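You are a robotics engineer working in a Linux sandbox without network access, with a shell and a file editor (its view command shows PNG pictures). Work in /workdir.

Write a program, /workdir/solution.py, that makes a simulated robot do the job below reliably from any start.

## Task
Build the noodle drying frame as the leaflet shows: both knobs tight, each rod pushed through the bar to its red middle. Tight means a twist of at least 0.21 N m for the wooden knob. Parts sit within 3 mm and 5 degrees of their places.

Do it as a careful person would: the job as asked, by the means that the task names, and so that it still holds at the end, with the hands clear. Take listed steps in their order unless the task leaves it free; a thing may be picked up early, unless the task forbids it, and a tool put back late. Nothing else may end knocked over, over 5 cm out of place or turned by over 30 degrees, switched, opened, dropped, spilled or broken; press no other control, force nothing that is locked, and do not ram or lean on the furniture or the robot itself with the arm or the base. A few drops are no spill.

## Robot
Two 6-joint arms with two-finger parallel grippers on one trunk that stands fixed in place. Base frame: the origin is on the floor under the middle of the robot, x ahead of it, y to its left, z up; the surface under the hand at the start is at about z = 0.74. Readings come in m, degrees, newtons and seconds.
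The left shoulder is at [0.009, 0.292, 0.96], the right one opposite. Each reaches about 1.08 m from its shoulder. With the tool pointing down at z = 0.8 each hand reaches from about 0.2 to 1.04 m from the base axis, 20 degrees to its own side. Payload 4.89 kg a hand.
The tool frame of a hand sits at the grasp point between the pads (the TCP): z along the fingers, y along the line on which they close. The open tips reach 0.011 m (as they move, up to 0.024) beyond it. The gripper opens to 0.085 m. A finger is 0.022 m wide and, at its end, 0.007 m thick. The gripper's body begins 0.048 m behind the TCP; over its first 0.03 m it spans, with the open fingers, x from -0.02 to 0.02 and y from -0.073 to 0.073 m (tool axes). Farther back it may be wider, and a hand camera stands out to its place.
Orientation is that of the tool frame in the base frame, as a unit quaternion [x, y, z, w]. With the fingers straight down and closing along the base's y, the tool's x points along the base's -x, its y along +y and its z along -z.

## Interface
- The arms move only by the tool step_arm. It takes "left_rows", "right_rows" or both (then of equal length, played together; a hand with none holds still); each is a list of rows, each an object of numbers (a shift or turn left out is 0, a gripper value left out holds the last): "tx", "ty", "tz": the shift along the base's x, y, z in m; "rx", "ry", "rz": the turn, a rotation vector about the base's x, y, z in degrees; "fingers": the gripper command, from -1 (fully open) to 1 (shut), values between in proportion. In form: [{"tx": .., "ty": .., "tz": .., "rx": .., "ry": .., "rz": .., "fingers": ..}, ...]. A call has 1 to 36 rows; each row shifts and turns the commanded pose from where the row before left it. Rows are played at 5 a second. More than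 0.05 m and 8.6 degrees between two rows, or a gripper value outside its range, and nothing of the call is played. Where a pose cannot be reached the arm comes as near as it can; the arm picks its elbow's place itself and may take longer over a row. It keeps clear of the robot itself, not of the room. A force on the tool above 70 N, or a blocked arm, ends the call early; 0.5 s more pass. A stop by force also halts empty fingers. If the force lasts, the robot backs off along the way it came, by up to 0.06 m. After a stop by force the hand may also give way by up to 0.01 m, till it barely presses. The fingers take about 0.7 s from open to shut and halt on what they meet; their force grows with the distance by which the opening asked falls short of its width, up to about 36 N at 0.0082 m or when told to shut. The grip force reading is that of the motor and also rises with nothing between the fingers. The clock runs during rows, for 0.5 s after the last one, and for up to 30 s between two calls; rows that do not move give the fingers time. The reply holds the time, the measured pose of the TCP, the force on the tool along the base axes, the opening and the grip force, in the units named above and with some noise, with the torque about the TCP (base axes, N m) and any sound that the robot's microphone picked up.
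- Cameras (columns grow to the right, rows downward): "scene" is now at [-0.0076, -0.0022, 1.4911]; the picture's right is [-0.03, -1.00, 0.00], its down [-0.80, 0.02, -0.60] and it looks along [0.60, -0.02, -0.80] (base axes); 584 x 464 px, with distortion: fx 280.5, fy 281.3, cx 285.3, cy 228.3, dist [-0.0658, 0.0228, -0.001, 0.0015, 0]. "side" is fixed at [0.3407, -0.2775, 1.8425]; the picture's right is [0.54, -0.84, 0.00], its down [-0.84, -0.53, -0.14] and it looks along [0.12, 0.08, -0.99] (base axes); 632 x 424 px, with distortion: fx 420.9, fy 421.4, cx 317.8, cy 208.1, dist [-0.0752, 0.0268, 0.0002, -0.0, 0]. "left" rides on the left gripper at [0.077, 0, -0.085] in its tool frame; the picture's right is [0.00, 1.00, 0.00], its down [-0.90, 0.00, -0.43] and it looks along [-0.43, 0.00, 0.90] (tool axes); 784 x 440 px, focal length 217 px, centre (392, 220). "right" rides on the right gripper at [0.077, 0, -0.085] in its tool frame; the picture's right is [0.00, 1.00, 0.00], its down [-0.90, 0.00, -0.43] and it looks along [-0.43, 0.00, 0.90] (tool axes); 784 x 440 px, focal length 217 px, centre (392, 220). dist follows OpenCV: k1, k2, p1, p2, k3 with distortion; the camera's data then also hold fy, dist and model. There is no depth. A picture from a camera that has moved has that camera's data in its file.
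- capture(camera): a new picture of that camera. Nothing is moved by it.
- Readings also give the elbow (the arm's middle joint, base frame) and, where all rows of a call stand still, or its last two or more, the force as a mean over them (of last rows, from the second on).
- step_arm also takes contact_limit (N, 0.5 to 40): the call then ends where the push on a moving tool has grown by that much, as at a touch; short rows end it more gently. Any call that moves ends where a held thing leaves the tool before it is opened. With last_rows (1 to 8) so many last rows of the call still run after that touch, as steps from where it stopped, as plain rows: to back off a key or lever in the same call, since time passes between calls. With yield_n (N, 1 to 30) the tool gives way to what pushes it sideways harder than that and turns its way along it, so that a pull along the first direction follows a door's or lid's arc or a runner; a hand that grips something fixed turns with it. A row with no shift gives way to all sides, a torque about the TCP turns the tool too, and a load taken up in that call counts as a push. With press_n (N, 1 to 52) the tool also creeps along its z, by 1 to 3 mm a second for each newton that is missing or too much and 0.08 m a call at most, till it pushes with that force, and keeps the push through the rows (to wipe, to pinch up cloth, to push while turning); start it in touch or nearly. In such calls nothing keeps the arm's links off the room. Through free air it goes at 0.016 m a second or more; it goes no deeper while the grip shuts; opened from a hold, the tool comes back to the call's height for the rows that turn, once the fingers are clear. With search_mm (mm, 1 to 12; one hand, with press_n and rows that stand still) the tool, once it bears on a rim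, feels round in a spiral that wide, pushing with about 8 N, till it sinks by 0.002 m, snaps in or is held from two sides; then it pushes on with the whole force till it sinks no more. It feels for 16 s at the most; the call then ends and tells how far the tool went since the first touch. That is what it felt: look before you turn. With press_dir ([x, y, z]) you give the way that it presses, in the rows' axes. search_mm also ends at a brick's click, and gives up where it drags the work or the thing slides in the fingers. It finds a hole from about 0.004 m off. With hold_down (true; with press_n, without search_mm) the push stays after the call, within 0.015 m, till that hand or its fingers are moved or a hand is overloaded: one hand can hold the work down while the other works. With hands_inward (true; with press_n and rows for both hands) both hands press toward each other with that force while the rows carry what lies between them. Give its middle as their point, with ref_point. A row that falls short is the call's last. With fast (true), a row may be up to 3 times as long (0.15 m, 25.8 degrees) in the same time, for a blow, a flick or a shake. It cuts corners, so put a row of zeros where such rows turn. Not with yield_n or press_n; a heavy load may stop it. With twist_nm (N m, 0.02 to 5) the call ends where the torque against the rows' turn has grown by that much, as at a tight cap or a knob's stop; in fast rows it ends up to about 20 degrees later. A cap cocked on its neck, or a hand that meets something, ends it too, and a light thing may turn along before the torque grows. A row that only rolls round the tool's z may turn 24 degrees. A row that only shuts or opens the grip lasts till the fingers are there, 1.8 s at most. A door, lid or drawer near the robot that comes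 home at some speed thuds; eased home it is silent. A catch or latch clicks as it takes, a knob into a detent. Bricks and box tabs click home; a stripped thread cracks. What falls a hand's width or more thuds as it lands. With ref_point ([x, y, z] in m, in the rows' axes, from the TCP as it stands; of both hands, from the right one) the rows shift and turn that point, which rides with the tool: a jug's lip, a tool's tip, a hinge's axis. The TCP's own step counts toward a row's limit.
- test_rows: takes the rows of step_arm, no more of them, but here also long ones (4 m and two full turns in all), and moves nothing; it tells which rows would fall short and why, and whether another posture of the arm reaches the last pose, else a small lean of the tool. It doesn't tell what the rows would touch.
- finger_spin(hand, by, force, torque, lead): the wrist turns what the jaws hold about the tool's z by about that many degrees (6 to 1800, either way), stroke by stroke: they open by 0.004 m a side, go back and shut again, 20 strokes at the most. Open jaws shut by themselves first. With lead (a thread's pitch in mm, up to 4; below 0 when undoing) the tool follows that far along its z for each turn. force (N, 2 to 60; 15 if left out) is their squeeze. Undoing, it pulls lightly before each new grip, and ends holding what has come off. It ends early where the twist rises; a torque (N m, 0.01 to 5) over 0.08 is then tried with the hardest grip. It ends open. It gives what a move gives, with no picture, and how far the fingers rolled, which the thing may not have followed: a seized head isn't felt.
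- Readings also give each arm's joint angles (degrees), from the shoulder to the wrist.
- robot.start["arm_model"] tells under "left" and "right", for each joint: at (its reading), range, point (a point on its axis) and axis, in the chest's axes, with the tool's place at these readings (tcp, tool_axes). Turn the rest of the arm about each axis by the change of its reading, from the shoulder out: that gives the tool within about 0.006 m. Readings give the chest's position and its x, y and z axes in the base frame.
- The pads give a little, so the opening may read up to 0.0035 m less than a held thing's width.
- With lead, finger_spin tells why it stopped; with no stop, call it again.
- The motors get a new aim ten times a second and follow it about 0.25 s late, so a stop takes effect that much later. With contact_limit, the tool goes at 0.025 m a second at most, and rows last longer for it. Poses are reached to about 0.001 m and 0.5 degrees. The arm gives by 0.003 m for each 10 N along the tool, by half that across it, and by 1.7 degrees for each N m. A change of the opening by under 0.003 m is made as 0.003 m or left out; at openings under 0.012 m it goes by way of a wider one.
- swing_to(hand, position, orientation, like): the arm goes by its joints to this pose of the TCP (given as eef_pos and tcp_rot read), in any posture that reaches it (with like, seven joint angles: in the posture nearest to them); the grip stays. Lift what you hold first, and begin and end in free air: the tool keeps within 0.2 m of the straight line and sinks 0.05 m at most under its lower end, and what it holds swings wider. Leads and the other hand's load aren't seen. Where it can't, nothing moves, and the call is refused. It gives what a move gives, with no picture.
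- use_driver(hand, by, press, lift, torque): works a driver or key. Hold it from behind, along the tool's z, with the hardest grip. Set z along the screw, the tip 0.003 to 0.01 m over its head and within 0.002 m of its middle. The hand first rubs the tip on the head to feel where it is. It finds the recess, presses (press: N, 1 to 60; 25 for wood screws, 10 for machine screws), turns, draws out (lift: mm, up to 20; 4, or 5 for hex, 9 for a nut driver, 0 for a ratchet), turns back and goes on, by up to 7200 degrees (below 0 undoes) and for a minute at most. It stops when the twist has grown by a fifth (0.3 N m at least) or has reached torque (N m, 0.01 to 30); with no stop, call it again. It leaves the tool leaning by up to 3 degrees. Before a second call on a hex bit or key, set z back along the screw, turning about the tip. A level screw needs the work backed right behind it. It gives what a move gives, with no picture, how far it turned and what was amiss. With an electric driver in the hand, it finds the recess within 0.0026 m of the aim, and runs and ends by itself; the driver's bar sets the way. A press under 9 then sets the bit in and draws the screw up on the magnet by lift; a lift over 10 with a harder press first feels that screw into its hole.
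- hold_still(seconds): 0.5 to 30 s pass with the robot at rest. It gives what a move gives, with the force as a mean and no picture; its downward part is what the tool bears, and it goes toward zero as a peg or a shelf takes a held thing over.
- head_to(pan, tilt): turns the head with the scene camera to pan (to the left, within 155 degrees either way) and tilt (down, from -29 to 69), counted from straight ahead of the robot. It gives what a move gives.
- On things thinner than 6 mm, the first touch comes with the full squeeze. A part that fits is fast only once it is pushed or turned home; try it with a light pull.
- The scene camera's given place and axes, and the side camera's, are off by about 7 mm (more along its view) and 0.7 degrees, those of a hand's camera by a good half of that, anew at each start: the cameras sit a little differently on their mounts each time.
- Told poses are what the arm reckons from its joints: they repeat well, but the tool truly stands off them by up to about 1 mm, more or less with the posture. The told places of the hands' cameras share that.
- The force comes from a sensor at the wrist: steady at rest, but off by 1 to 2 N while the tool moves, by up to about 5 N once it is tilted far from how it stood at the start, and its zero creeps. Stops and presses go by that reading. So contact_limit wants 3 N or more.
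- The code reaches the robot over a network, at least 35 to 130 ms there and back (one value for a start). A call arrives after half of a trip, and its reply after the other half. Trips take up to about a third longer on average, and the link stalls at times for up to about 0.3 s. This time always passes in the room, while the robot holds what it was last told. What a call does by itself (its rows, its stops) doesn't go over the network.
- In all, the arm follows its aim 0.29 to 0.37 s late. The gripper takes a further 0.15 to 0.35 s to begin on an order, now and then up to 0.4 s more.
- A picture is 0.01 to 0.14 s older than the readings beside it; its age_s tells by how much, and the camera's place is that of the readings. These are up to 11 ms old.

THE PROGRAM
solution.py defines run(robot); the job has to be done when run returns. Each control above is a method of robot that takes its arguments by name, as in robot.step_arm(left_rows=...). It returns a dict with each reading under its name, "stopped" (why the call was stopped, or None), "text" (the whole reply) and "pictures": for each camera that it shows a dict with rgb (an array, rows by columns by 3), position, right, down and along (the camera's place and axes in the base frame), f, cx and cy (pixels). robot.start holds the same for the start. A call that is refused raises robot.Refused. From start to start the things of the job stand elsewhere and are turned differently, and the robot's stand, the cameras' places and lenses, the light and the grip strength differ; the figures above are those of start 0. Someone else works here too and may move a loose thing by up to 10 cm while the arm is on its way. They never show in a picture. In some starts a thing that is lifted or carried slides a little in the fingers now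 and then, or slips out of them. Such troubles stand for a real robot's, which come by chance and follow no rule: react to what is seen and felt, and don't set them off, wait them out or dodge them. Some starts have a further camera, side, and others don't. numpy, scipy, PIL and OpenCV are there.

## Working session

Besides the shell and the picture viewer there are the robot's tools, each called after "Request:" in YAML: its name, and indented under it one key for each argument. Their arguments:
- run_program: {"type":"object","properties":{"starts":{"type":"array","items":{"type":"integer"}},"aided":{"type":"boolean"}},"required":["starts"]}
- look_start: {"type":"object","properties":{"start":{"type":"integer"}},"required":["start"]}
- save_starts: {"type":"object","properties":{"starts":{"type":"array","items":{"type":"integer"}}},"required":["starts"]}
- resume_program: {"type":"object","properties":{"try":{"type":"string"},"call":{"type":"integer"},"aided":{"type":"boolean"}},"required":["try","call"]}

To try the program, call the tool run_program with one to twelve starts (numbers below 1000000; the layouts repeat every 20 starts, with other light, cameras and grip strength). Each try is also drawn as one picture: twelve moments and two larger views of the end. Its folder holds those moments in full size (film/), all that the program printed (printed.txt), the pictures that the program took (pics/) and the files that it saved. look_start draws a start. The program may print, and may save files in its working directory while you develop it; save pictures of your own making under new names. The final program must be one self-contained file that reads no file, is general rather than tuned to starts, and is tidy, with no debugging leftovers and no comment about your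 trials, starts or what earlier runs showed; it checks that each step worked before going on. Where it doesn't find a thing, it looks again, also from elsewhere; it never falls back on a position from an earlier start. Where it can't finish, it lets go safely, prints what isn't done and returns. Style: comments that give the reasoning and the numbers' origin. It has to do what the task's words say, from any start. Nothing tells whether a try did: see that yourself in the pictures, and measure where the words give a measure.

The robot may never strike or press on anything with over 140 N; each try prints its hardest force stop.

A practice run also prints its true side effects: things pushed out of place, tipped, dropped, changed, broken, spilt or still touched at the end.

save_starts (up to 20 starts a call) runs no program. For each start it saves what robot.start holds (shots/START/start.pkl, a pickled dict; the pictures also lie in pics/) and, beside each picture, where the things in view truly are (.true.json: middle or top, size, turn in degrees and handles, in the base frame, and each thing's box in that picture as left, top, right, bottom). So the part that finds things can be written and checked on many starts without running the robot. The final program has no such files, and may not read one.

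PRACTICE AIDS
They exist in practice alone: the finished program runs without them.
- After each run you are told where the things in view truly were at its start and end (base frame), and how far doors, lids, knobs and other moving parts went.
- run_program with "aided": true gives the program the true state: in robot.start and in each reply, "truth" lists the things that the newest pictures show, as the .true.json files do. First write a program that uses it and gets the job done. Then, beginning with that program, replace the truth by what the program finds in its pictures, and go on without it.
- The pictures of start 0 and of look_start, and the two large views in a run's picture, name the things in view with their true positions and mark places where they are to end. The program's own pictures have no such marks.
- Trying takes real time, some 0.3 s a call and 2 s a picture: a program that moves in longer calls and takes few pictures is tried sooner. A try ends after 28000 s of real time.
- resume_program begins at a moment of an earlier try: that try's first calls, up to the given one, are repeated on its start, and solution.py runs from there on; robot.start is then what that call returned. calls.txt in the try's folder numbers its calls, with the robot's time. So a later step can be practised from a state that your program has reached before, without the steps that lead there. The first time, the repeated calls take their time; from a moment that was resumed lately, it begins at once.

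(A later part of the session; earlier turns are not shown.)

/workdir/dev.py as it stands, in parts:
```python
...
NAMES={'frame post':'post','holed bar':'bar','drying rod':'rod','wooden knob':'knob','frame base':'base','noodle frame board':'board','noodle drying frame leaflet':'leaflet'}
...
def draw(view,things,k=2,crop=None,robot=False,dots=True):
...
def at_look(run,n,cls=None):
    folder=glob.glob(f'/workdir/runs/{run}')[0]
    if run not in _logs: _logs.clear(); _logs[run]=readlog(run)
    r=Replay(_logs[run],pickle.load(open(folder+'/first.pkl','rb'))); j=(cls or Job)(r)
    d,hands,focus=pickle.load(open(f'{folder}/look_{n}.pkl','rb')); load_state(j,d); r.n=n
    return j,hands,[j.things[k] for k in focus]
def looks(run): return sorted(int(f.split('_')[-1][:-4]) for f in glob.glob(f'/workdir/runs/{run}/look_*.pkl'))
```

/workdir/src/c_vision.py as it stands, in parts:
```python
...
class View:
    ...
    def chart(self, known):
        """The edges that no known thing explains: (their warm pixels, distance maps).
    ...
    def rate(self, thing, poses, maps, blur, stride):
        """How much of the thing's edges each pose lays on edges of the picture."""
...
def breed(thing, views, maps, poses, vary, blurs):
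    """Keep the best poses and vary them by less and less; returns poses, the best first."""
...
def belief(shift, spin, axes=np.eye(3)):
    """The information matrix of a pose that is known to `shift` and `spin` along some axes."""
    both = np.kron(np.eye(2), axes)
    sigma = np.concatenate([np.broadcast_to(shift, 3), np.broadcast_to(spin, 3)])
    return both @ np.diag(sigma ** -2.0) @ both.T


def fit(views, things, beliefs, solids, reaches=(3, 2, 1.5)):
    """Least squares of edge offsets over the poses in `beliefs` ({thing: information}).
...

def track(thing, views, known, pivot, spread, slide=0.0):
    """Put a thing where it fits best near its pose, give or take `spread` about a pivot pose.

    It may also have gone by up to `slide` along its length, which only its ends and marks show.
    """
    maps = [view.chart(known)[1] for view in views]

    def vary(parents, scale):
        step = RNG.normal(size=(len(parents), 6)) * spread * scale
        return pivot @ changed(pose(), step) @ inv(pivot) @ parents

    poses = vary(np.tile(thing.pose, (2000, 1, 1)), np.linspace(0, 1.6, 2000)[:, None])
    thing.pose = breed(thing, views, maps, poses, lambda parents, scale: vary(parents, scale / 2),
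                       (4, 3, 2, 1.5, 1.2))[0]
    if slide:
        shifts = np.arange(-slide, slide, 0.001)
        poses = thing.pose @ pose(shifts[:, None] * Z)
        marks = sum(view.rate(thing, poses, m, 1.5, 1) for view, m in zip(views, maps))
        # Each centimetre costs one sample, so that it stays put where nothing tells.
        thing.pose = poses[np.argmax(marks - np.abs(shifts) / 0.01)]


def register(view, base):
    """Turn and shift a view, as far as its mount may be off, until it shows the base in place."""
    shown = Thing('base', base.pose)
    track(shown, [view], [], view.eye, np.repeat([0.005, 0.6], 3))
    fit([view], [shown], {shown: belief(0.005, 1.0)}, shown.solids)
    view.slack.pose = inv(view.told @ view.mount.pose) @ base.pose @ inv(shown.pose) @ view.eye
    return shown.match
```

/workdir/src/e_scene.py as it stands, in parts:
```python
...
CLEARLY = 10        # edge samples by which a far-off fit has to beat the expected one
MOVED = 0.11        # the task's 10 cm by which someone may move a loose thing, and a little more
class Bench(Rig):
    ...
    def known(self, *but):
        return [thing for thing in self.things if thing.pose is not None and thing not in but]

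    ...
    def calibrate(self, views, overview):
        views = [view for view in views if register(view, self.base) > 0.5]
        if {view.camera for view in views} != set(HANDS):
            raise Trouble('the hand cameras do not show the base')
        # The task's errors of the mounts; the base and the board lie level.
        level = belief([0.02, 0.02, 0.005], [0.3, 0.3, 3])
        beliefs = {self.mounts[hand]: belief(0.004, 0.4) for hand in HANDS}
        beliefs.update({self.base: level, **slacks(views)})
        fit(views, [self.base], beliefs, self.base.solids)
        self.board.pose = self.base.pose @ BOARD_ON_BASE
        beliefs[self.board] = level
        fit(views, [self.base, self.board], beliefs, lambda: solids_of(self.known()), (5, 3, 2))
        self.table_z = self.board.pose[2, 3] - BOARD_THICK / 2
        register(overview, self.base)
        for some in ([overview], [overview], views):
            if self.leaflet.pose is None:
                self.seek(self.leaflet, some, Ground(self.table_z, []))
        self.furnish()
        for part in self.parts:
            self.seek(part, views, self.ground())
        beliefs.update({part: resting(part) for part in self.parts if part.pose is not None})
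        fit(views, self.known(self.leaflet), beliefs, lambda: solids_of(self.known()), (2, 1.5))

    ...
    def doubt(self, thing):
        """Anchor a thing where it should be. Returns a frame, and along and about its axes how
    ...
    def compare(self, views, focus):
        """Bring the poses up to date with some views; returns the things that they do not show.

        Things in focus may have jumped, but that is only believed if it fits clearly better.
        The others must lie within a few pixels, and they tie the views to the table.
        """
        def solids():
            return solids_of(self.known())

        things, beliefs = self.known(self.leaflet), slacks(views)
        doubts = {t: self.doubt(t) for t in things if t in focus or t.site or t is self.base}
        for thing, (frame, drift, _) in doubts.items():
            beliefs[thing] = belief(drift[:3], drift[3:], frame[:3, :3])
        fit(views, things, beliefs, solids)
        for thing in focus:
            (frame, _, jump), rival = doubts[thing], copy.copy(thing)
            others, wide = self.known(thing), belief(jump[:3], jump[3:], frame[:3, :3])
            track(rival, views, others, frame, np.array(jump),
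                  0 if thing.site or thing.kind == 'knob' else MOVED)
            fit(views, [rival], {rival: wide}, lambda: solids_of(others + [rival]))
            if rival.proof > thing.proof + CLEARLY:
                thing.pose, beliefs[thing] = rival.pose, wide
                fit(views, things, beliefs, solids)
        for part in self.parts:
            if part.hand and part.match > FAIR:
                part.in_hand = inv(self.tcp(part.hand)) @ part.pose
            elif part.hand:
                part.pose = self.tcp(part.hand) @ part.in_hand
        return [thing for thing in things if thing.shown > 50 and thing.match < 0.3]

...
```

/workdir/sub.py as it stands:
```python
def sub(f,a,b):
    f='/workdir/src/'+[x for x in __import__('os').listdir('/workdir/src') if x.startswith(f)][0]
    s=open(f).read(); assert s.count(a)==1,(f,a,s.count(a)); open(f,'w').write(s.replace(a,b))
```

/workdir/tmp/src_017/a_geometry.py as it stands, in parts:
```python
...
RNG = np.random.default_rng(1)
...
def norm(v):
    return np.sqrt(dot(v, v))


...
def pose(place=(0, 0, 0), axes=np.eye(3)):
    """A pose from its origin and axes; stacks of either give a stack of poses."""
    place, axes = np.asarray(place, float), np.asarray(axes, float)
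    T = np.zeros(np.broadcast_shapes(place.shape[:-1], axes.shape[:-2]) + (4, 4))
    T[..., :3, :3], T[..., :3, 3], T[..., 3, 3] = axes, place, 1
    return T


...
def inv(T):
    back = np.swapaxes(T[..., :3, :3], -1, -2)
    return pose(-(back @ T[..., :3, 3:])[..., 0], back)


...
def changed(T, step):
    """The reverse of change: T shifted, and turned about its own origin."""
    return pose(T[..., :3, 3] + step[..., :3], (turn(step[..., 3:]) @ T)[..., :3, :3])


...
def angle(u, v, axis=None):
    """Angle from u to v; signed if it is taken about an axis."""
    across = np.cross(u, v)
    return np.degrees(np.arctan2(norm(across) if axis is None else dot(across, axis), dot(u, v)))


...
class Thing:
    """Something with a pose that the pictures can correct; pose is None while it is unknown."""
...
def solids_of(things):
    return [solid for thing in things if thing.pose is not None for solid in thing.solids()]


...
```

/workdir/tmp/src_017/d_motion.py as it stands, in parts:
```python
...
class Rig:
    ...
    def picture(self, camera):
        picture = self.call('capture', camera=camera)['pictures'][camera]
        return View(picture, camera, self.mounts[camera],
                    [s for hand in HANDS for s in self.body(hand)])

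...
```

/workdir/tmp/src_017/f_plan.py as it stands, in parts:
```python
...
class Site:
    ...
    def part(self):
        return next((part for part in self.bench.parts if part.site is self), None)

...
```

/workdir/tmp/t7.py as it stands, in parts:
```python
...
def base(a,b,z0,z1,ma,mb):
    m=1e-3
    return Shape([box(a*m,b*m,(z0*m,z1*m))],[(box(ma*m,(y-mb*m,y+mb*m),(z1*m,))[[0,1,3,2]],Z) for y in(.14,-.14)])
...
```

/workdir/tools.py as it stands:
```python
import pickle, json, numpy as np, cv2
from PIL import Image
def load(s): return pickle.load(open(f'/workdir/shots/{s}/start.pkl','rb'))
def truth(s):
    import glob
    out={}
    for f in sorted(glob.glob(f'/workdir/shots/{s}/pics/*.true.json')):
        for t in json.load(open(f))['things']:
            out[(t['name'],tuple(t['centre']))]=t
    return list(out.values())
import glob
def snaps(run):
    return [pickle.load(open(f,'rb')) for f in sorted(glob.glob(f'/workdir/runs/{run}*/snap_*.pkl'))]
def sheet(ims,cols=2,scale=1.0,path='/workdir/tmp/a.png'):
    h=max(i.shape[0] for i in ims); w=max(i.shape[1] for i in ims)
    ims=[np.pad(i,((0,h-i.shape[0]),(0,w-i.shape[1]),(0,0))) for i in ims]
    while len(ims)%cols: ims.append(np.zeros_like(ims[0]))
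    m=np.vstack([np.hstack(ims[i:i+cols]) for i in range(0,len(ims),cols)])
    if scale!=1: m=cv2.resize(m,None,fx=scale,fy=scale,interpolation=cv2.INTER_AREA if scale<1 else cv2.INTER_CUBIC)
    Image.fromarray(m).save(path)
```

```bash
cd /workdir && ls runs | tr '\n' ' '; echo; cat src/a_geometry.py | sed -n 1,315p
```

```text
002_start0 003_start0 004_start0 005_start0 006_start7 007_start0 008_start12 008_start17 008_start19 008_start6 009_start1 009_start3 010_start102 010_start105 010_start107 010_start108 010_start111 010_start3 011_start120 011_start124 011_start126 011_start129 011_start130 011_start132 011_start133 011_start134 011_start135 011_start136 011_start137 011_start138 012_start201 012_start202 012_start203 012_start205 012_start207 012_start208 012_start211 012_start219 012_start220 012_start226 012_start235 012_start237 013_start211 014_start211 015_start211 016_start138 017_start304 017_start309 017_start310 017_start312 017_start313 017_start314 017_start316 017_start318 017_start331 017_start337 017_start343 017_start359 018_start310 018_start318 018_start337 
"""Build the noodle drying frame: two posts, the bar, two knobs, then six rods.

The parts are found by fitting their known shapes to edges in the pictures, which also
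calibrates the cameras. Every fit is made the same way: one hand holds the part just short of
its place, both hand cameras look, and the hand corrects until part and place line up.
Lengths are in metres, angles in degrees, poses are 4 x 4 matrices in the robot's base frame.
"""
import copy
import functools
import itertools
import re
from collections import namedtuple

import cv2
import numpy as np
from scipy.sparse.csgraph import dijkstra
from scipy.spatial import ConvexHull
from scipy.spatial.transform import Rotation

X, Y, Z = np.eye(3)
HANDS = ('left', 'right')
OTHER = {'left': 'right', 'right': 'left'}
RNG = np.random.default_rng(1)


# --------------------------------------------------------------------------------- geometry

def dot(a, b):
    return np.einsum('...i,...i', a, b)


def norm(v):
    return np.sqrt(dot(v, v))


def unit(v):
    return v / np.maximum(norm(v), 1e-12)[..., None]


def pose(place=(0, 0, 0), axes=np.eye(3)):
    """A pose from its origin and axes; stacks of either give a stack of poses."""
    place, axes = np.asarray(place, float), np.asarray(axes, float)
    T = np.zeros(np.broadcast_shapes(place.shape[:-1], axes.shape[:-2]) + (4, 4))
    T[..., :3, :3], T[..., :3, 3], T[..., 3, 3] = axes, place, 1
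    return T


def turn(axis, degrees=1.0):
    """The turn by the rotation vector axis * degrees."""
    vector = np.radians(np.asarray(degrees, float)[..., None] * axis)
    axes = Rotation.from_rotvec(vector.reshape(-1, 3)).as_matrix()
    return pose(axes=axes.reshape(vector.shape + (3,)))


def inv(T):
    back = np.swapaxes(T[..., :3, :3], -1, -2)
    return pose(-(back @ T[..., :3, 3:])[..., 0], back)


def carry(T, points):
    return points @ np.swapaxes(T[..., :3, :3], -1, -2) + T[..., None, :3, 3]


def change(A, B):
    """Shift and rotation vector that lead from pose A to pose B, as six numbers."""
    R = B[..., :3, :3] @ np.swapaxes(A[..., :3, :3], -1, -2)
    spin = Rotation.from_matrix(R.reshape(-1, 3, 3)).as_rotvec(degrees=True)
    return np.concatenate([B[..., :3, 3] - A[..., :3, 3], spin.reshape(R.shape[:-1])], -1)


def changed(T, step):
    """The reverse of change: T shifted, and turned about its own origin."""
    return pose(T[..., :3, 3] + step[..., :3], (turn(step[..., 3:]) @ T)[..., :3, :3])


def shifted(T, by):
    return pose(by) @ T


def aim(z, y):
    """Axes with the given z, and y as near to the given one as can be."""
    z = unit(np.asarray(z, float))
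    x = unit(np.cross(y, z))
    return np.stack([x, np.cross(z, x), np.broadcast_to(z, x.shape)], -1)


def angle(u, v, axis=None):
    """Angle from u to v; signed if it is taken about an axis."""
    across = np.cross(u, v)
    return np.degrees(np.arctan2(norm(across) if axis is None else dot(across, axis), dot(u, v)))


def box(xs, ys, zs):
    """Corners of a box; a single number stands for the range from minus to plus that."""
    return np.array(list(itertools.product(*[(-r, r) if np.isscalar(r) else r
                                             for r in (xs, ys, zs)])), float)


def ring(radius, z, sides=16):
    a = (np.arange(sides) + 0.5) * 2 * np.pi / sides
    radius = radius * 2 / (1 + np.cos(np.pi / sides))     # as wide on average as the circle
    return np.column_stack([radius * np.cos(a), radius * np.sin(a), np.full(sides, z)])


def lathe(*profile, sides=16):
    """Corners of a turned piece from its (radius, z) profile."""
    return np.vstack([ring(r, z, sides) for r, z in profile])


class Solid:
    """A convex body, held as its corners and as planes n . p + d <= 0."""

    def __init__(self, corners, planes=None):
        self.corners = corners
        self.planes = planes if planes is not None else \
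            np.unique(ConvexHull(corners).equations.round(6), axis=0)
        self.low, self.high = corners.min(0), corners.max(0)

    def at(self, T):
        return Solid(carry(T, self.corners), self.planes @ inv(T))

    def grown(self, by):
        return Solid(box(*np.column_stack([self.low - by, self.high + by])),
                     self.planes - [0, 0, 0, by])

    def distance(self, points):
        """Never more than the true distance; below zero inside."""
        return (points @ self.planes[:, :3].T + self.planes[:, 3]).max(-1)

    def hides(self, eye, points, grow=0.0):
        """Which lines from the eye to the points pass through the body."""
        start = self.planes[:, :3] @ eye + self.planes[:, 3] - grow
        end = points @ self.planes[:, :3].T + self.planes[:, 3] - grow
        cut = start / np.where(np.abs(start - end) < 1e-12, 1e-12, start - end)
        enter = np.where(start > 0, np.where(end > 0, 2, cut), 0).max(-1)
        leave = np.where((start <= 0) & (end > 0), cut, 1).min(-1)
        return (enter < leave) & (start.max() > 0)


class Shape:
    """Convex pieces and marks on them, with samples along all their edges.

    A sample knows the normals of the two faces that meet in it. From any viewpoint that tells
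    whether it lies on the outline, on a visible crease, or is not to be seen.
    """

    def __init__(self, pieces, marks=(), step=0.005):
        self.solids = [Solid(corners) for corners in pieces]
        edges = []
        for corners in pieces:
            hull = ConvexHull(corners)
            normals = hull.equations[:, :3]
            for i, neighbours in enumerate(hull.neighbors):
                for j in neighbours:
                    if i < j and normals[i] @ normals[j] < 0.9999:
                        a, b = corners[np.intersect1d(hull.simplices[i], hull.simplices[j])]
                        edges.append((a, b, normals[i], normals[j], step))
        for loop, normal in marks:
            for a, b in zip(loop, np.roll(loop, 1, 0)):
                n = unit((a + b) * [1, 1, 0]) if normal is None else normal
                edges.append((a, b, n, n, step / 2))
        samples = []
        for a, b, n1, n2, pitch in edges:
            count = max(1, round(norm(b - a) / pitch))
            samples += [(a + (b - a) * (k + 0.5) / count, unit(b - a), n1, n2)
                        for k in range(count)]
        self.points, self.along, self.n1, self.n2 = np.moveaxis(np.array(samples), 1, 0)
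        bend = dot(self.n1, self.n2)
        self.mark = bend > 0.99999
        self.sharp = bend < 0.4         # a gentler bend stands for a round surface or a chamfer
        self.corners = np.vstack(pieces)

    def facing(self, eye, stride=1):
        """How far the eye stands in front of each sample's two faces."""
        return [eye @ n[::stride].T - dot(self.points, n)[::stride] for n in (self.n1, self.n2)]

    def seen(self, eye, stride=1):
        """(samples on the outline, all samples that show as an edge) for an eye."""
        f1, f2 = self.facing(eye, stride)
        outline = f1 * f2 < 0
        return outline, outline | ((self.sharp | self.mark)[::stride] & (f1 > 0) & (f2 > 0))


# ---------------------------------------------------------------------------------- the kit
# Sizes as measured on the parts. The posts, the bar, the knobs and the rods have their origin
# in their middle and z along their length.

TABLE_Z = 0.74              # the task's figure; the pictures refine it
BOARD_THICK = 0.014
BOARD_ON_BASE = pose([0.045, 0, -0.020])        # where to begin fitting the board
POST_Y = 0.14               # mortises and pin holes, from the middle
ROD_YS = (0.10, 0.06, 0.02, -0.02, -0.06, -0.10)    # the leaflet's order: left three first
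POST_OVER_BASE = 0.117      # middle to middle, as assembled
BAR_OVER_BASE = 0.217
KNOB_OVER_BAR = 0.0295
ROD_HALF, BAR_HALF = 0.11, 0.015


def bore(radius, normal, depth, z):
    """The rim of a hole in a side of the bar."""
    return carry(pose(normal * depth + z * Z, aim(normal, Z)), ring(radius, 0, 12)), normal


def mortise(y):
    return box(0.0084, (y - 0.0124, y + 0.0124), (0.013,))[[0, 1, 3, 2]], Z


SHAPES = {
    'base': Shape([np.vstack([box(0.065, 0.17, (-0.0097, 0.013)), box(0.061, 0.166, (-0.013,))])],
                  [mortise(POST_Y), mortise(-POST_Y)]),
    # The board carries the two rails of the rods' rack.
    'board': Shape([box(0.1595, 0.4195, (-0.007, 0.0066))] +
                   [box((x - 0.005, x + 0.005), (-0.409, -0.203), (0.006, 0.0227))
                    for x in (-0.075, 0.075)], step=0.012),
    'leaflet': Shape([np.vstack([box(0.094, 0.21, (-0.1325,)), box((0.056,), 0.21, (0.1325,))])],
                     step=0.012),
    # Body, tenon, pin and threaded stud.
    'post': Shape([np.vstack([box(0.012, 0.0145, (-0.1038, 0.0857)),
                              box(0.0105, 0.016, (-0.1038, 0.0857))]),
                   np.vstack([box(0.008, 0.012, (-0.119, -0.1037)), box(0.006, 0.01, (-0.121,))]),
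                   lathe((0.007, 0.0856), (0.007, 0.1087), (0.0057, 0.112)),
                   lathe((0.0025, 0.1119), (0.0025, 0.121), sides=12)], step=0.004),
    # The rods pass along the bar's x, the pins along its y.
    'bar': Shape([box(BAR_HALF, 0.014, 0.17)],
                 [bore(0.0053, s * X, BAR_HALF, z) for s in (1, -1) for z in ROD_YS] +
                 [bore(0.0073, s * Y, 0.014, z) for s in (1, -1) for z in (POST_Y, -POST_Y)]),
    # Neck and head.
    'knob': Shape([lathe((0.0106, -0.0155), (0.0106, -0.0065), sides=24),
                   lathe((0.0106, -0.0066), (0.0158, -0.0015), (0.0158, 0.0113), (0.0112, 0.0155),
                         sides=24)], [(ring(0.0034, -0.0155, 8), -Z)], step=0.002),
    'rod': Shape([lathe((0.0033, -ROD_HALF), (0.005, -0.107), (0.005, 0.107), (0.0033, ROD_HALF))],
                 [(ring(0.005, z), None) for z in (BAR_HALF, -BAR_HALF)], step=0.006),
}
LYING = [turn(Y, 90), turn(Y, 90) @ turn(Z, 90)]
# How a thing can rest on a level top. On its side a knob leans on its narrower neck.
RESTS = {'base': [pose()], 'leaflet': [pose()], 'post': LYING, 'bar': LYING, 'rod': LYING[:1],
         'knob': [pose(), turn(Y, 180), turn(Y, 70)]}


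class Thing:
    """Something with a pose that the pictures can correct; pose is None while it is unknown."""

    def __init__(self, kind=None, T=None):
        self.kind, self.shape = kind, SHAPES.get(kind)
        self.pose = self.last = T
        self.anchor = None if kind else T       # where it should be, if anything tells that
        self.site = None                        # its place in the frame, once it is there
        self.hand = None                        # the hand that holds it,
        self.gripped = self.in_hand = None      # its pose in that hand at first, and now
        self.missed = False                     # it has to be looked for
        self.match = self.shown = 0

    @property
    def proof(self):
        """Edge samples that the pictures bear out, less half of those that they do not."""
        return self.shown * (1.5 * self.match - 0.5)

    def lose(self):
        self.last, self.missed = self.pose, True
        self.pose = self.anchor = self.site = self.hand = None

    def solids(self):
        return [solid.at(self.pose) for solid in self.shape.solids]


def solids_of(things):
    return [solid for thing in things if thing.pose is not None for solid in thing.solids()]


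class Ground:
    """A height map of the table and of what lies low on it."""
    CELL = 0.003

    def __init__(self, table_z, things):
        self.table_z = table_z
        xs, ys = np.arange(0, 1.3, self.CELL), np.arange(-1, 1, self.CELL)
        self.grid = np.stack(np.meshgrid(xs, ys, indexing='ij'), -1)
        self.top = np.full(self.grid.shape[:2], table_z)
        for solid in solids_of(things):
            if solid.high[2] < table_z + 0.07:
                (i0, j0), (i1, j1) = self.cell(solid.low), self.cell(solid.high)
                top = self.top[i0:i1 + 1, j0:j1 + 1]
                np.maximum(top, solid.high[2] * self.under(solid, self.grid[i0:i1 + 1, j0:j1 + 1]),
                           out=top)

    @staticmethod
    def under(solid, places):
        outline = ConvexHull(solid.corners[:, :2]).equations
        return (places @ outline[:, :2].T + outline[:, 2]).max(-1) < 0

    def cell(self, points):
        index = np.rint((points[..., :2] - self.grid[0, 0]) / self.CELL).astype(int)
        return np.clip(index, 0, np.array(self.top.shape) - 1)

    def height(self, points):
        index = self.cell(points)
        return self.top[index[..., 0], index[..., 1]]

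    def settle(self, shape, poses):
        """Poses let down onto the map; a long part slopes if one end comes to lie higher."""
        slopes, length = np.zeros(1), unit(poses[:, :3, 2] * [1, 1, 0])
        if shape in (SHAPES['post'], SHAPES['bar'], SHAPES['rod']):
            slopes = np.array([0, 2, -2, 4, -4, 6, -6, 9, -9, 13, -13.0])
            level = np.cross(Z, length) * np.degrees(np.arcsin(poses[:, 2, 2:3].clip(-1, 1)))
            poses = changed(poses, np.hstack([0 * level, level]))
        probes = np.vstack([shape.points[::1 + len(shape.points) // 40],
                            shape.corners[::1 + len(shape.corners) // 12]])
        arms = carry(poses, probes) - poses[:, None, :3, 3]
        need = self.height(arms + poses[:, None, :3, 3]) - arms[..., 2]
        out = dot(arms, length[:, None])
        heights = np.stack([(need - out * np.sin(np.radians(s))).max(1) for s in slopes], 1)
        best = (heights + 2e-5 * np.abs(slopes)).argmin(1)
        rise = (heights[np.arange(len(poses)), best] - poses[:, 2, 3])[:, None] * Z
        return changed(poses, np.hstack([rise, np.cross(length, Z) * slopes[best, None]]))
```

```bash
cd /workdir && (time V=1 python3 tmp/slide_eval.py shift $(ls runs | grep '^018_' | head -1)) 2>&1 | tail -30
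```

```text
018_start310 74 ('post', 'held', 1) shift 77 err 76 m0.41 n38
018_start310 96 ('bar', 'lies', 1) shift 61 err 6 m0.94 n136
018_start310 102 ('bar', 'held', 1) shift 84 err 85 m0.63 n80
018_start310 245 ('rod', 'held', 1) shift 88 err 88 m0.52 n67
018_start310 277 ('rod', 'held', 1) shift -51 err -52 m0.74 n46
018_start310 309 ('rod', 'held', 1) shift -72 err -72 m0.55 n75
018_start310 341 ('rod', 'held', 1) shift -48 err -49 m0.73 n47
018_start310 376 ('rod', 'held', 1) shift 73 err 73 m0.79 n48
shift {('post', 'lies', 1): '0/3', ('post', 'held', 1): '1/2', ('bar', 'lies', 1): '1/1', ('bar', 'held', 1): '1/1', ('rod', 'lies', 1): '0/6', ('rod', 'held', 1): '5/6'}

real	0m6.887s
user	0m11.236s
sys	0m0.298s
```

```bash
cd /workdir && cat > tmp/slide_dbg.py <<'EOF'
exec(open('/workdir/dev.py').read())
run=sys.argv[1]
for n,s in [(74,.077),(102,.084),(245,.088),(277,-.051),(309,-.072),(341,-.048)]:
    j,hands,focus=at_look(run,n); t=focus[0]; V=[j.picture(h) for h in hands]
    T0=t.pose.copy(); others=j.known(t)
    maps=[v.chart(others)[1] for v in V]
    shifts=np.arange(-.11,.11,.01)
    marks=sum(v.rate(t,T0@pose(shifts[:,None]*Z),m,1.5,1) for v,m in zip(V,maps))
    print(n,t.kind,np.round(marks).astype(int))
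    D=pose(s*Z); t.pose=t.pose@D; t.in_hand=t.in_hand@D; t.gripped=t.gripped@D
    frame,_,jump=j.doubt(t); r=copy.copy(t)
    track(r,V,others,frame,np.array(jump),0); print('  breed',(inv(T0)@r.pose)[:3,3]*1e3, angle(T0[:3,2],r.pose[:3,2]))
    r=copy.copy(t)
    track(r,V,others,frame,np.array(jump),.11); print('  slide',(inv(T0)@r.pose)[:3,3]*1e3, angle(T0[:3,2],r.pose[:3,2]))
    fit(V,[r],{r:belief(jump[:3],jump[3:],frame[:3,:3])},lambda:solids_of(others+[r])); print('  fit',(inv(T0)@r.pose)[:3,3]*1e3,r.match,r.shown,r.proof)
    fit(V,[t],{t:belief(jump[:3],jump[3:],frame[:3,:3])},lambda:solids_of(others+[t])); print('  self',t.match,t.shown,t.proof)
EOF
python3 tmp/slide_dbg.py 018_start310
```

```text
74 post [-9 -7  2  7 10 16 20 20 27 30 28 37 14 11  6  5  0 -2 -3 -1  0  0]
  breed [-13.4894  -0.0643  85.6042] 14.20260599902856
  slide [-4.3153 -0.9613 -6.4416] 19.58503843474343
  fit [ 0.3032  0.8414 66.9672] 0.047609450022379554 75 -32.1439368724823
  self 0.4196853172488329 41 5.310647010803224
102 bar [-14 -12 -12  -9  -6  -6  -6  -6  -6  -6  -6  -6  -6  -6  -9 -12 -12 -13 -13 -12 -11 -14]
  breed [-1.302  -1.2658 80.0172] 0.9968003368882086
  slide [-1.0834 -0.1962 16.5804] 0.3424125227274005
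  fit [-0.7783 -2.3016 83.9952] 0.5422731422516237 83 26.013006210327156
  self 0.5619696640386814 82 28.12226867675782
245 rod [ 4  3  3  5  6  4  3  1  9  6  6 21  8  7  5  8  8  5 10  5  1  0]
  breed [ -0.453   -0.0817 100.7343] 1.8818199345962812
  slide [ 1.6506  0.0957 -0.5583] 0.6662855737869464
  fit [ 0.0021  0.3534 88.0007] 0.0 0 -0.0
  self 0.543748506357972 71 22.409215927124023
277 rod [ 3  3  3  7  8  4  4  2  9  8  9 21  9  7  4 10  7  6 12  6  4  1]
  breed [ 16.5631   0.3821 -40.3063] 21.30316964030728
  slide [ 17.7821  -0.9977 -57.4429] 22.48662160653078
  fit [  7.556    0.0276 -49.569 ] 0.524386872636511 47 13.469274520874025
  self 0.7157782696663065 47 26.962368011474613
309 rod [-2 -1  0  4  6  3  4  5  2  4  5 18  5  4  6 -1  0  2  3  3  0  2]
  breed [ -1.3178   0.5191 -64.2938] 1.1095264639216682
  slide [-0.3187  0.64   -0.9814] 0.8925672330432523
  fit [-20.2115   0.0975 -30.5754] 0.2851432666443942 57 -4.120250701904297
  self 0.5984411112467448 75 29.82462501525879
341 rod [ 2  2  2  5  5  3  3  1  7  6  5 20  7  4  4  8  6  4  9  7  1  0]
  breed [ 19.7866  -0.4769 -52.9447] 19.975168446110555
  slide [ 18.6117  -0.8746 -41.0456] 19.617679959731028
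  fit [ 13.9131   0.2236 -41.2963] 0.5886430616502638 77 29.48827362060547
  self 0.7246747698102679 49 28.763595581054695
```

```bash
cd /workdir && cat > tmp/edit_slide.py <<'EOF'
from sub import sub
s=open('/workdir/src/c_vision.py').read()
old=s[s.index('def track('):s.index('def register(')]
new='''def track(thing, views, known, pivot, spread, lengthwise=0.0):
    """Put a thing where it fits best near its pose, give or take `spread` about a pivot pose.

    It may also have gone some way `lengthwise`, which only its ends and marks show.
    """
    maps = [view.chart(known)[1] for view in views]

    def vary(parents, scale):
        step = RNG.normal(size=(len(parents), 6)) * spread * scale
        return pivot @ changed(pose(), step) @ inv(pivot) @ parents

    def slide():
        if lengthwise:
            steps = pose(np.arange(-lengthwise, lengthwise, 0.001)[:, None] * Z)
            marks = sum(view.rate(thing, thing.pose @ steps, m, 1.5, 1)
                        for view, m in zip(views, maps))
            # Each centimetre costs one sample, so that it stays put where nothing tells.
            step = steps[np.argmax(marks - np.abs(steps[:, 2, 3]) / 0.01)]
            thing.pose, thing.anchor = thing.pose @ step, thing.anchor @ step

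    slide()
    poses = vary(np.tile(thing.pose, (2000, 1, 1)), np.linspace(0, 1.6, 2000)[:, None])
    thing.pose = breed(thing, views, maps, poses, lambda parents, scale: vary(parents, scale / 2),
                       (4, 3, 2, 1.5, 1.2))[0]
    slide()


'''
sub('c',old,new)
sub('e',"thing.pose, beliefs[thing] = rival.pose, wide","thing.pose, thing.anchor, beliefs[thing] = rival.pose, rival.anchor, wide")
EOF
PYTHONPATH=/workdir python3 tmp/edit_slide.py; nproc; (time V=1 python3 tmp/slide_eval.py shift 018_start310 018_start318 018_start337) 2>&1 | tail -30
```

```text
2
018_start310 102 ('bar', 'held', 1) shift 84 err 19 m1.00 n59
018_start310 376 ('rod', 'held', 1) shift 73 err 74 m0.82 n45
018_start318 98 ('bar', 'held', 1) shift -91 err -61 m1.00 n64
018_start318 204 ('rod', 'held', 1) shift 64 err 63 m0.58 n73
018_start318 236 ('rod', 'held', 1) shift 44 err 44 m0.55 n88
018_start318 300 ('rod', 'held', 1) shift -86 err -86 m0.81 n64
018_start318 364 ('rod', 'held', 1) shift 28 err 28 m0.72 n91
018_start337 112 ('bar', 'held', 1) shift 72 err 24 m1.00 n64
018_start337 257 ('rod', 'held', 1) shift -46 err -47 m0.71 n85
018_start337 290 ('rod', 'held', 1) shift -94 err -94 m0.68 n100
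018_start337 322 ('rod', 'held', 1) shift -57 err -58 m0.68 n90
018_start337 354 ('rod', 'held', 1) shift -100 err -100 m0.73 n100
018_start337 386 ('rod', 'held', 1) shift 79 err 78 m0.61 n75
shift {('post', 'lies', 1): '0/8', ('post', 'held', 1): '0/6', ('bar', 'lies', 1): '0/3', ('bar', 'held', 1): '3/3', ('rod', 'lies', 1): '0/18', ('rod', 'held', 1): '10/18'}

real	0m19.058s
user	0m32.602s
sys	0m0.538s
```

```bash
cd /workdir && cat > tmp/slide_dbg.py <<'EOF'
exec(open('/workdir/dev.py').read())
ims=[]
for run,n,s in [('018_start337',354,-.1),('018_start318',300,-.086),('018_start318',364,.028)]:
    j,hands,focus=at_look(run,n); t=focus[0]; V=[j.picture(h) for h in hands]
    j.compare(V,focus); T0=t.pose.copy(); print('true',t.match,t.shown,t.proof)
    a=draw(V[0],[t],k=1)
    others=j.known(t)
    D=pose(s*Z); t.pose=t.pose@D; t.in_hand=t.in_hand@D; t.gripped=t.gripped@D
    j.compare(V,focus); print('self',t.match,t.shown,t.proof,(inv(T0)@t.pose)[:3,3]*1e3)
    b=draw(V[0],[t],k=1)
    frame,_,jump=j.doubt(t); r=copy.copy(t)
    track(r,V,others,frame,np.array(jump),.11); print('  slide',(inv(T0)@r.pose)[:3,3]*1e3, angle(T0[:3,2],r.pose[:3,2]))
    fit(V,[r],{r:belief(jump[:3],jump[3:],frame[:3,:3])},lambda:solids_of(others+[r])); print('  fit',(inv(T0)@r.pose)[:3,3]*1e3,r.match,r.shown,r.proof)
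    ims.append(np.hstack([a,b]))
cv2.imwrite('/workdir/tmp/o.png',np.vstack(ims)[...,::-1])
EOF
python3 tmp/slide_dbg.py
```

```text
true 0.9547818225363026 92 85.75989151000975
self 0.7149362945556641 100 57.24044418334962 [ -0.1081   0.2324 -99.9794]
  slide [-23.7862  -0.4861   1.672 ] 13.332201060327442
  fit [-20.7134  -0.1694   0.0476] 0.5204500399137798 76 21.331304550170902
true 0.9634841392780172 87 82.23468017578125
self 0.7700887786017524 72 47.169588088989265 [ -0.2913   0.0737 -86.0319]
  slide [16.0359  0.5182  5.4845] 10.41419184620093
  fit [14.5441 -0.2251  2.5432] 0.3592525124549866 64 2.488241195678711
true 0.9570418976165436 91 85.1362190246582
self 0.7310970140540082 92 54.891387939453125 [-0.2709  0.035  28.0906]
  slide [ 32.1411   0.854  -10.7074] 20.876251260174307
  fit [ 25.8825  -0.1744 -10.668 ] 0.486283389004794 77 17.66573143005371
```

View /workdir/tmp/o.png

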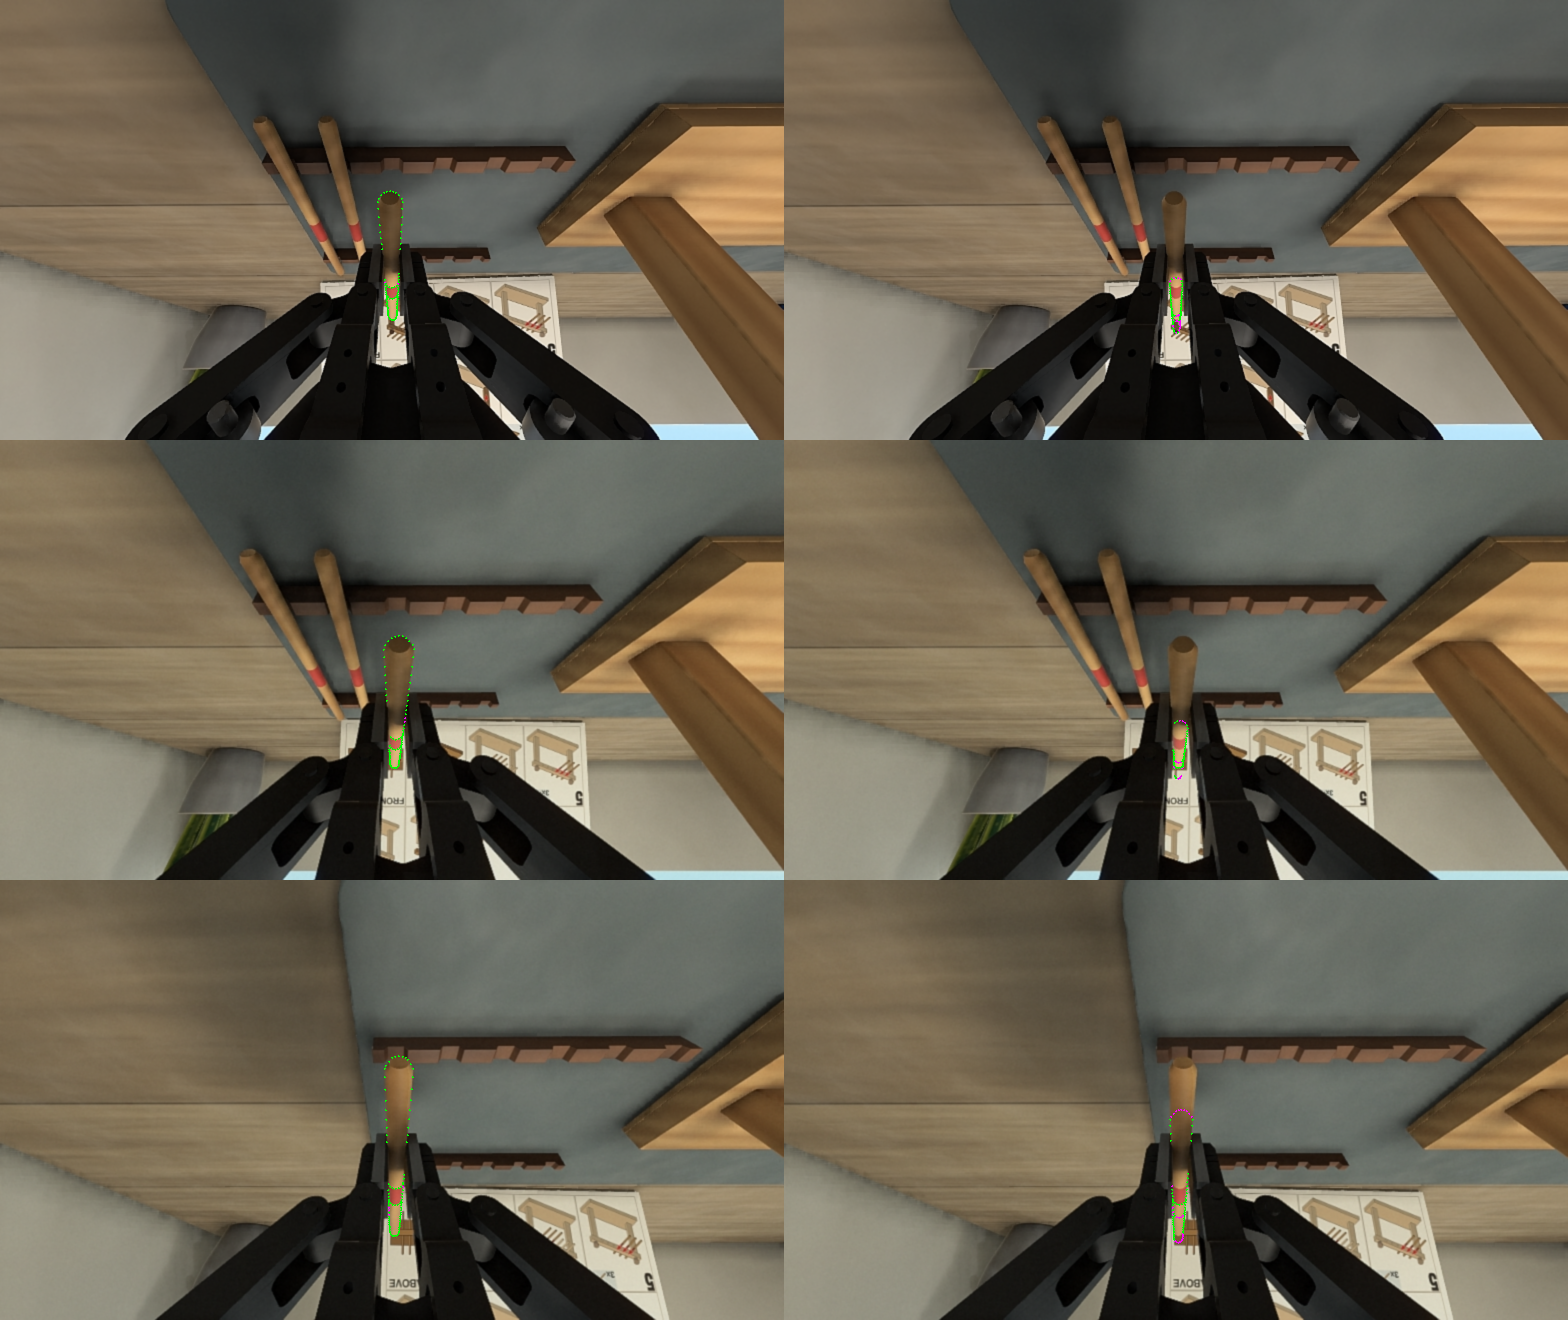

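```bash
cd /workdir && cat > tmp/edit_slide.py <<'EOF'
from sub import sub
s=open('/workdir/src/c_vision.py').read()
old=s[s.index('def track('):s.index('def register(')]
new='''def tracked(thing, views, maps, pivot, spread):
    """A copy of a thing, put where it fits best, give or take `spread` about a pivot pose."""
    def vary(parents, scale):
        step = RNG.normal(size=(len(parents), 6)) * spread * scale
        return pivot @ changed(pose(), step) @ inv(pivot) @ parents

    thing = copy.copy(thing)
    poses = vary(np.tile(thing.pose, (2000, 1, 1)), np.linspace(0, 1.6, 2000)[:, None])
    thing.pose = breed(thing, views, maps, poses, lambda parents, scale: vary(parents, scale / 2),
                       (4, 3, 2, 1.5, 1.2))[0]
    return thing


def slid(thing, views, maps, reach):
    """A copy of a long thing, moved along its length to where its ends and marks fit best."""
    thing, shifts = copy.copy(thing), np.arange(-reach, reach, 0.001)
    steps = pose(shifts[:, None] * Z)
    marks = sum(view.rate(thing, thing.pose @ steps, m, 1.5, 1) for view, m in zip(views, maps))
    # Each centimetre costs one sample, so that it stays put where nothing tells.
    step = steps[np.argmax(marks - np.abs(shifts) / 0.01)]
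    thing.pose, thing.anchor = thing.pose @ step, thing.anchor @ step
    return thing


'''
sub('c',old,new)
sub('c','''    shown = Thing('base', base.pose)
    track(shown, [view], [], view.eye, np.repeat([0.005, 0.6], 3))
''','''    shown = tracked(Thing('base', base.pose), [view], [view.chart([])[1]], view.eye,
                    np.repeat([0.005, 0.6], 3))
''')
s=open('/workdir/src/e_scene.py').read()
old=s[s.index("        for thing in focus:\n            (frame, _, jump)"):s.index("        for part in self.parts:\n            if part.hand and part.match")]
new='''        for thing in focus:
            (frame, _, jump), others = doubts[thing], self.known(thing)
            wide = belief(jump[:3], jump[3:], frame[:3, :3])
            maps = [view.chart(others)[1] for view in views]
            rivals = [tracked(thing, views, maps, frame, np.array(jump))]
            if not thing.site and thing.kind != 'knob':     # its sides match however far it slides
                rivals += [slid(t, views, maps, MOVED) for t in (thing, rivals[0])]
            for rival in rivals:
                fit(views, [rival], {rival: wide}, lambda: solids_of(others + [rival]))
            rival = max(rivals, key=lambda rival: rival.proof)
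            if rival.proof > thing.proof + CLEARLY:
                thing.pose, thing.anchor, beliefs[thing] = rival.pose, rival.anchor, wide
                fit(views, things, beliefs, solids)
'''
sub('e',old,new)
EOF
PYTHONPATH=/workdir python3 tmp/edit_slide.py; grep -n "track(" -r src tmp/dev_job.py mock.py; (time V=1 python3 tmp/slide_eval.py shift 018_start310 018_start318 018_start337) 2>&1 | tail -30
```

```text
018_start310 102 ('bar', 'held', 1) shift 84 err 19 m1.00 n59
018_start318 98 ('bar', 'held', 1) shift -91 err -61 m1.00 n64
018_start337 112 ('bar', 'held', 1) shift 72 err 24 m1.00 n64
018_start337 386 ('rod', 'held', 1) shift 79 err 78 m0.61 n75
shift {('post', 'lies', 1): '0/8', ('post', 'held', 1): '0/6', ('bar', 'lies', 1): '0/3', ('bar', 'held', 1): '3/3', ('rod', 'lies', 1): '0/18', ('rod', 'held', 1): '1/18'}

real	0m20.135s
user	0m35.393s
sys	0m0.497s
```

```bash
cd /workdir && cat > tmp/slide_same.py <<'EOF'
exec(open('/workdir/dev.py').read())
count=0; diff=0
for run in sys.argv[1:]:
    for n in looks(run):
        out=[]
        for MOVED in (0.0001,0.11):
            RNG=np.random.default_rng(n)
            try: j,hands,focus=at_look(run,n)
            except Exception as e: break
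            if not focus or focus[0].site or focus[0].kind=='knob': break
            t=focus[0]
            try: V=[j.picture(h) for h in hands]
            except KeyError: break
            c=[x for x in j.robot.truth or [] if NAMES[x['name']]==t.kind]
            if not c: break
            x=np.array(min(c,key=lambda x:norm(np.array(x['centre'])-t.pose[:3,3]))['centre'])
            j.compare(V,focus); out.append((t.pose,norm(t.pose[:3,3]-x),t.match,t.shown))
        if len(out)<2: continue
        count+=1
        if norm((out[0][0]-out[1][0])[:3,3])>.0007:
            diff+=1; print(run,n,t.kind,'held' if t.hand else 'lies',len(hands),*['| err %.1f m%.2f n%d'%(o[1]*1e3,*o[2:]) for o in out],flush=True)
print(count,'looks',diff,'differ')
EOF
export OMP_NUM_THREADS=1 OPENBLAS_NUM_THREADS=1
(python3 tmp/slide_same.py $(ls runs | grep -E '^(010|018)_') > tmp/same_a.txt 2>&1 &
python3 tmp/slide_same.py $(ls runs | grep -E '^011_') > tmp/same_b.txt 2>&1; wait); tail -40 tmp/same_a.txt tmp/same_b.txt 2>/dev/null || (cat tmp/same_a.txt tmp/same_b.txt)
```

```text
010_start108 60 post held 2 | err 1.3 m0.85 n161 | err 1.4 m0.89 n160
010_start111 24 post lies 1 | err 33.1 m0.40 n113 | err 33.3 m0.40 n113
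382 looks 2 differ
011_start120 46 post lies 1 | err 63.1 m0.07 n84 | err 166.4 m0.04 n52
011_start134 220 rod held 2 | err 1.9 m0.86 n180 | err 1.2 m0.90 n179
502 looks 2 differ
```

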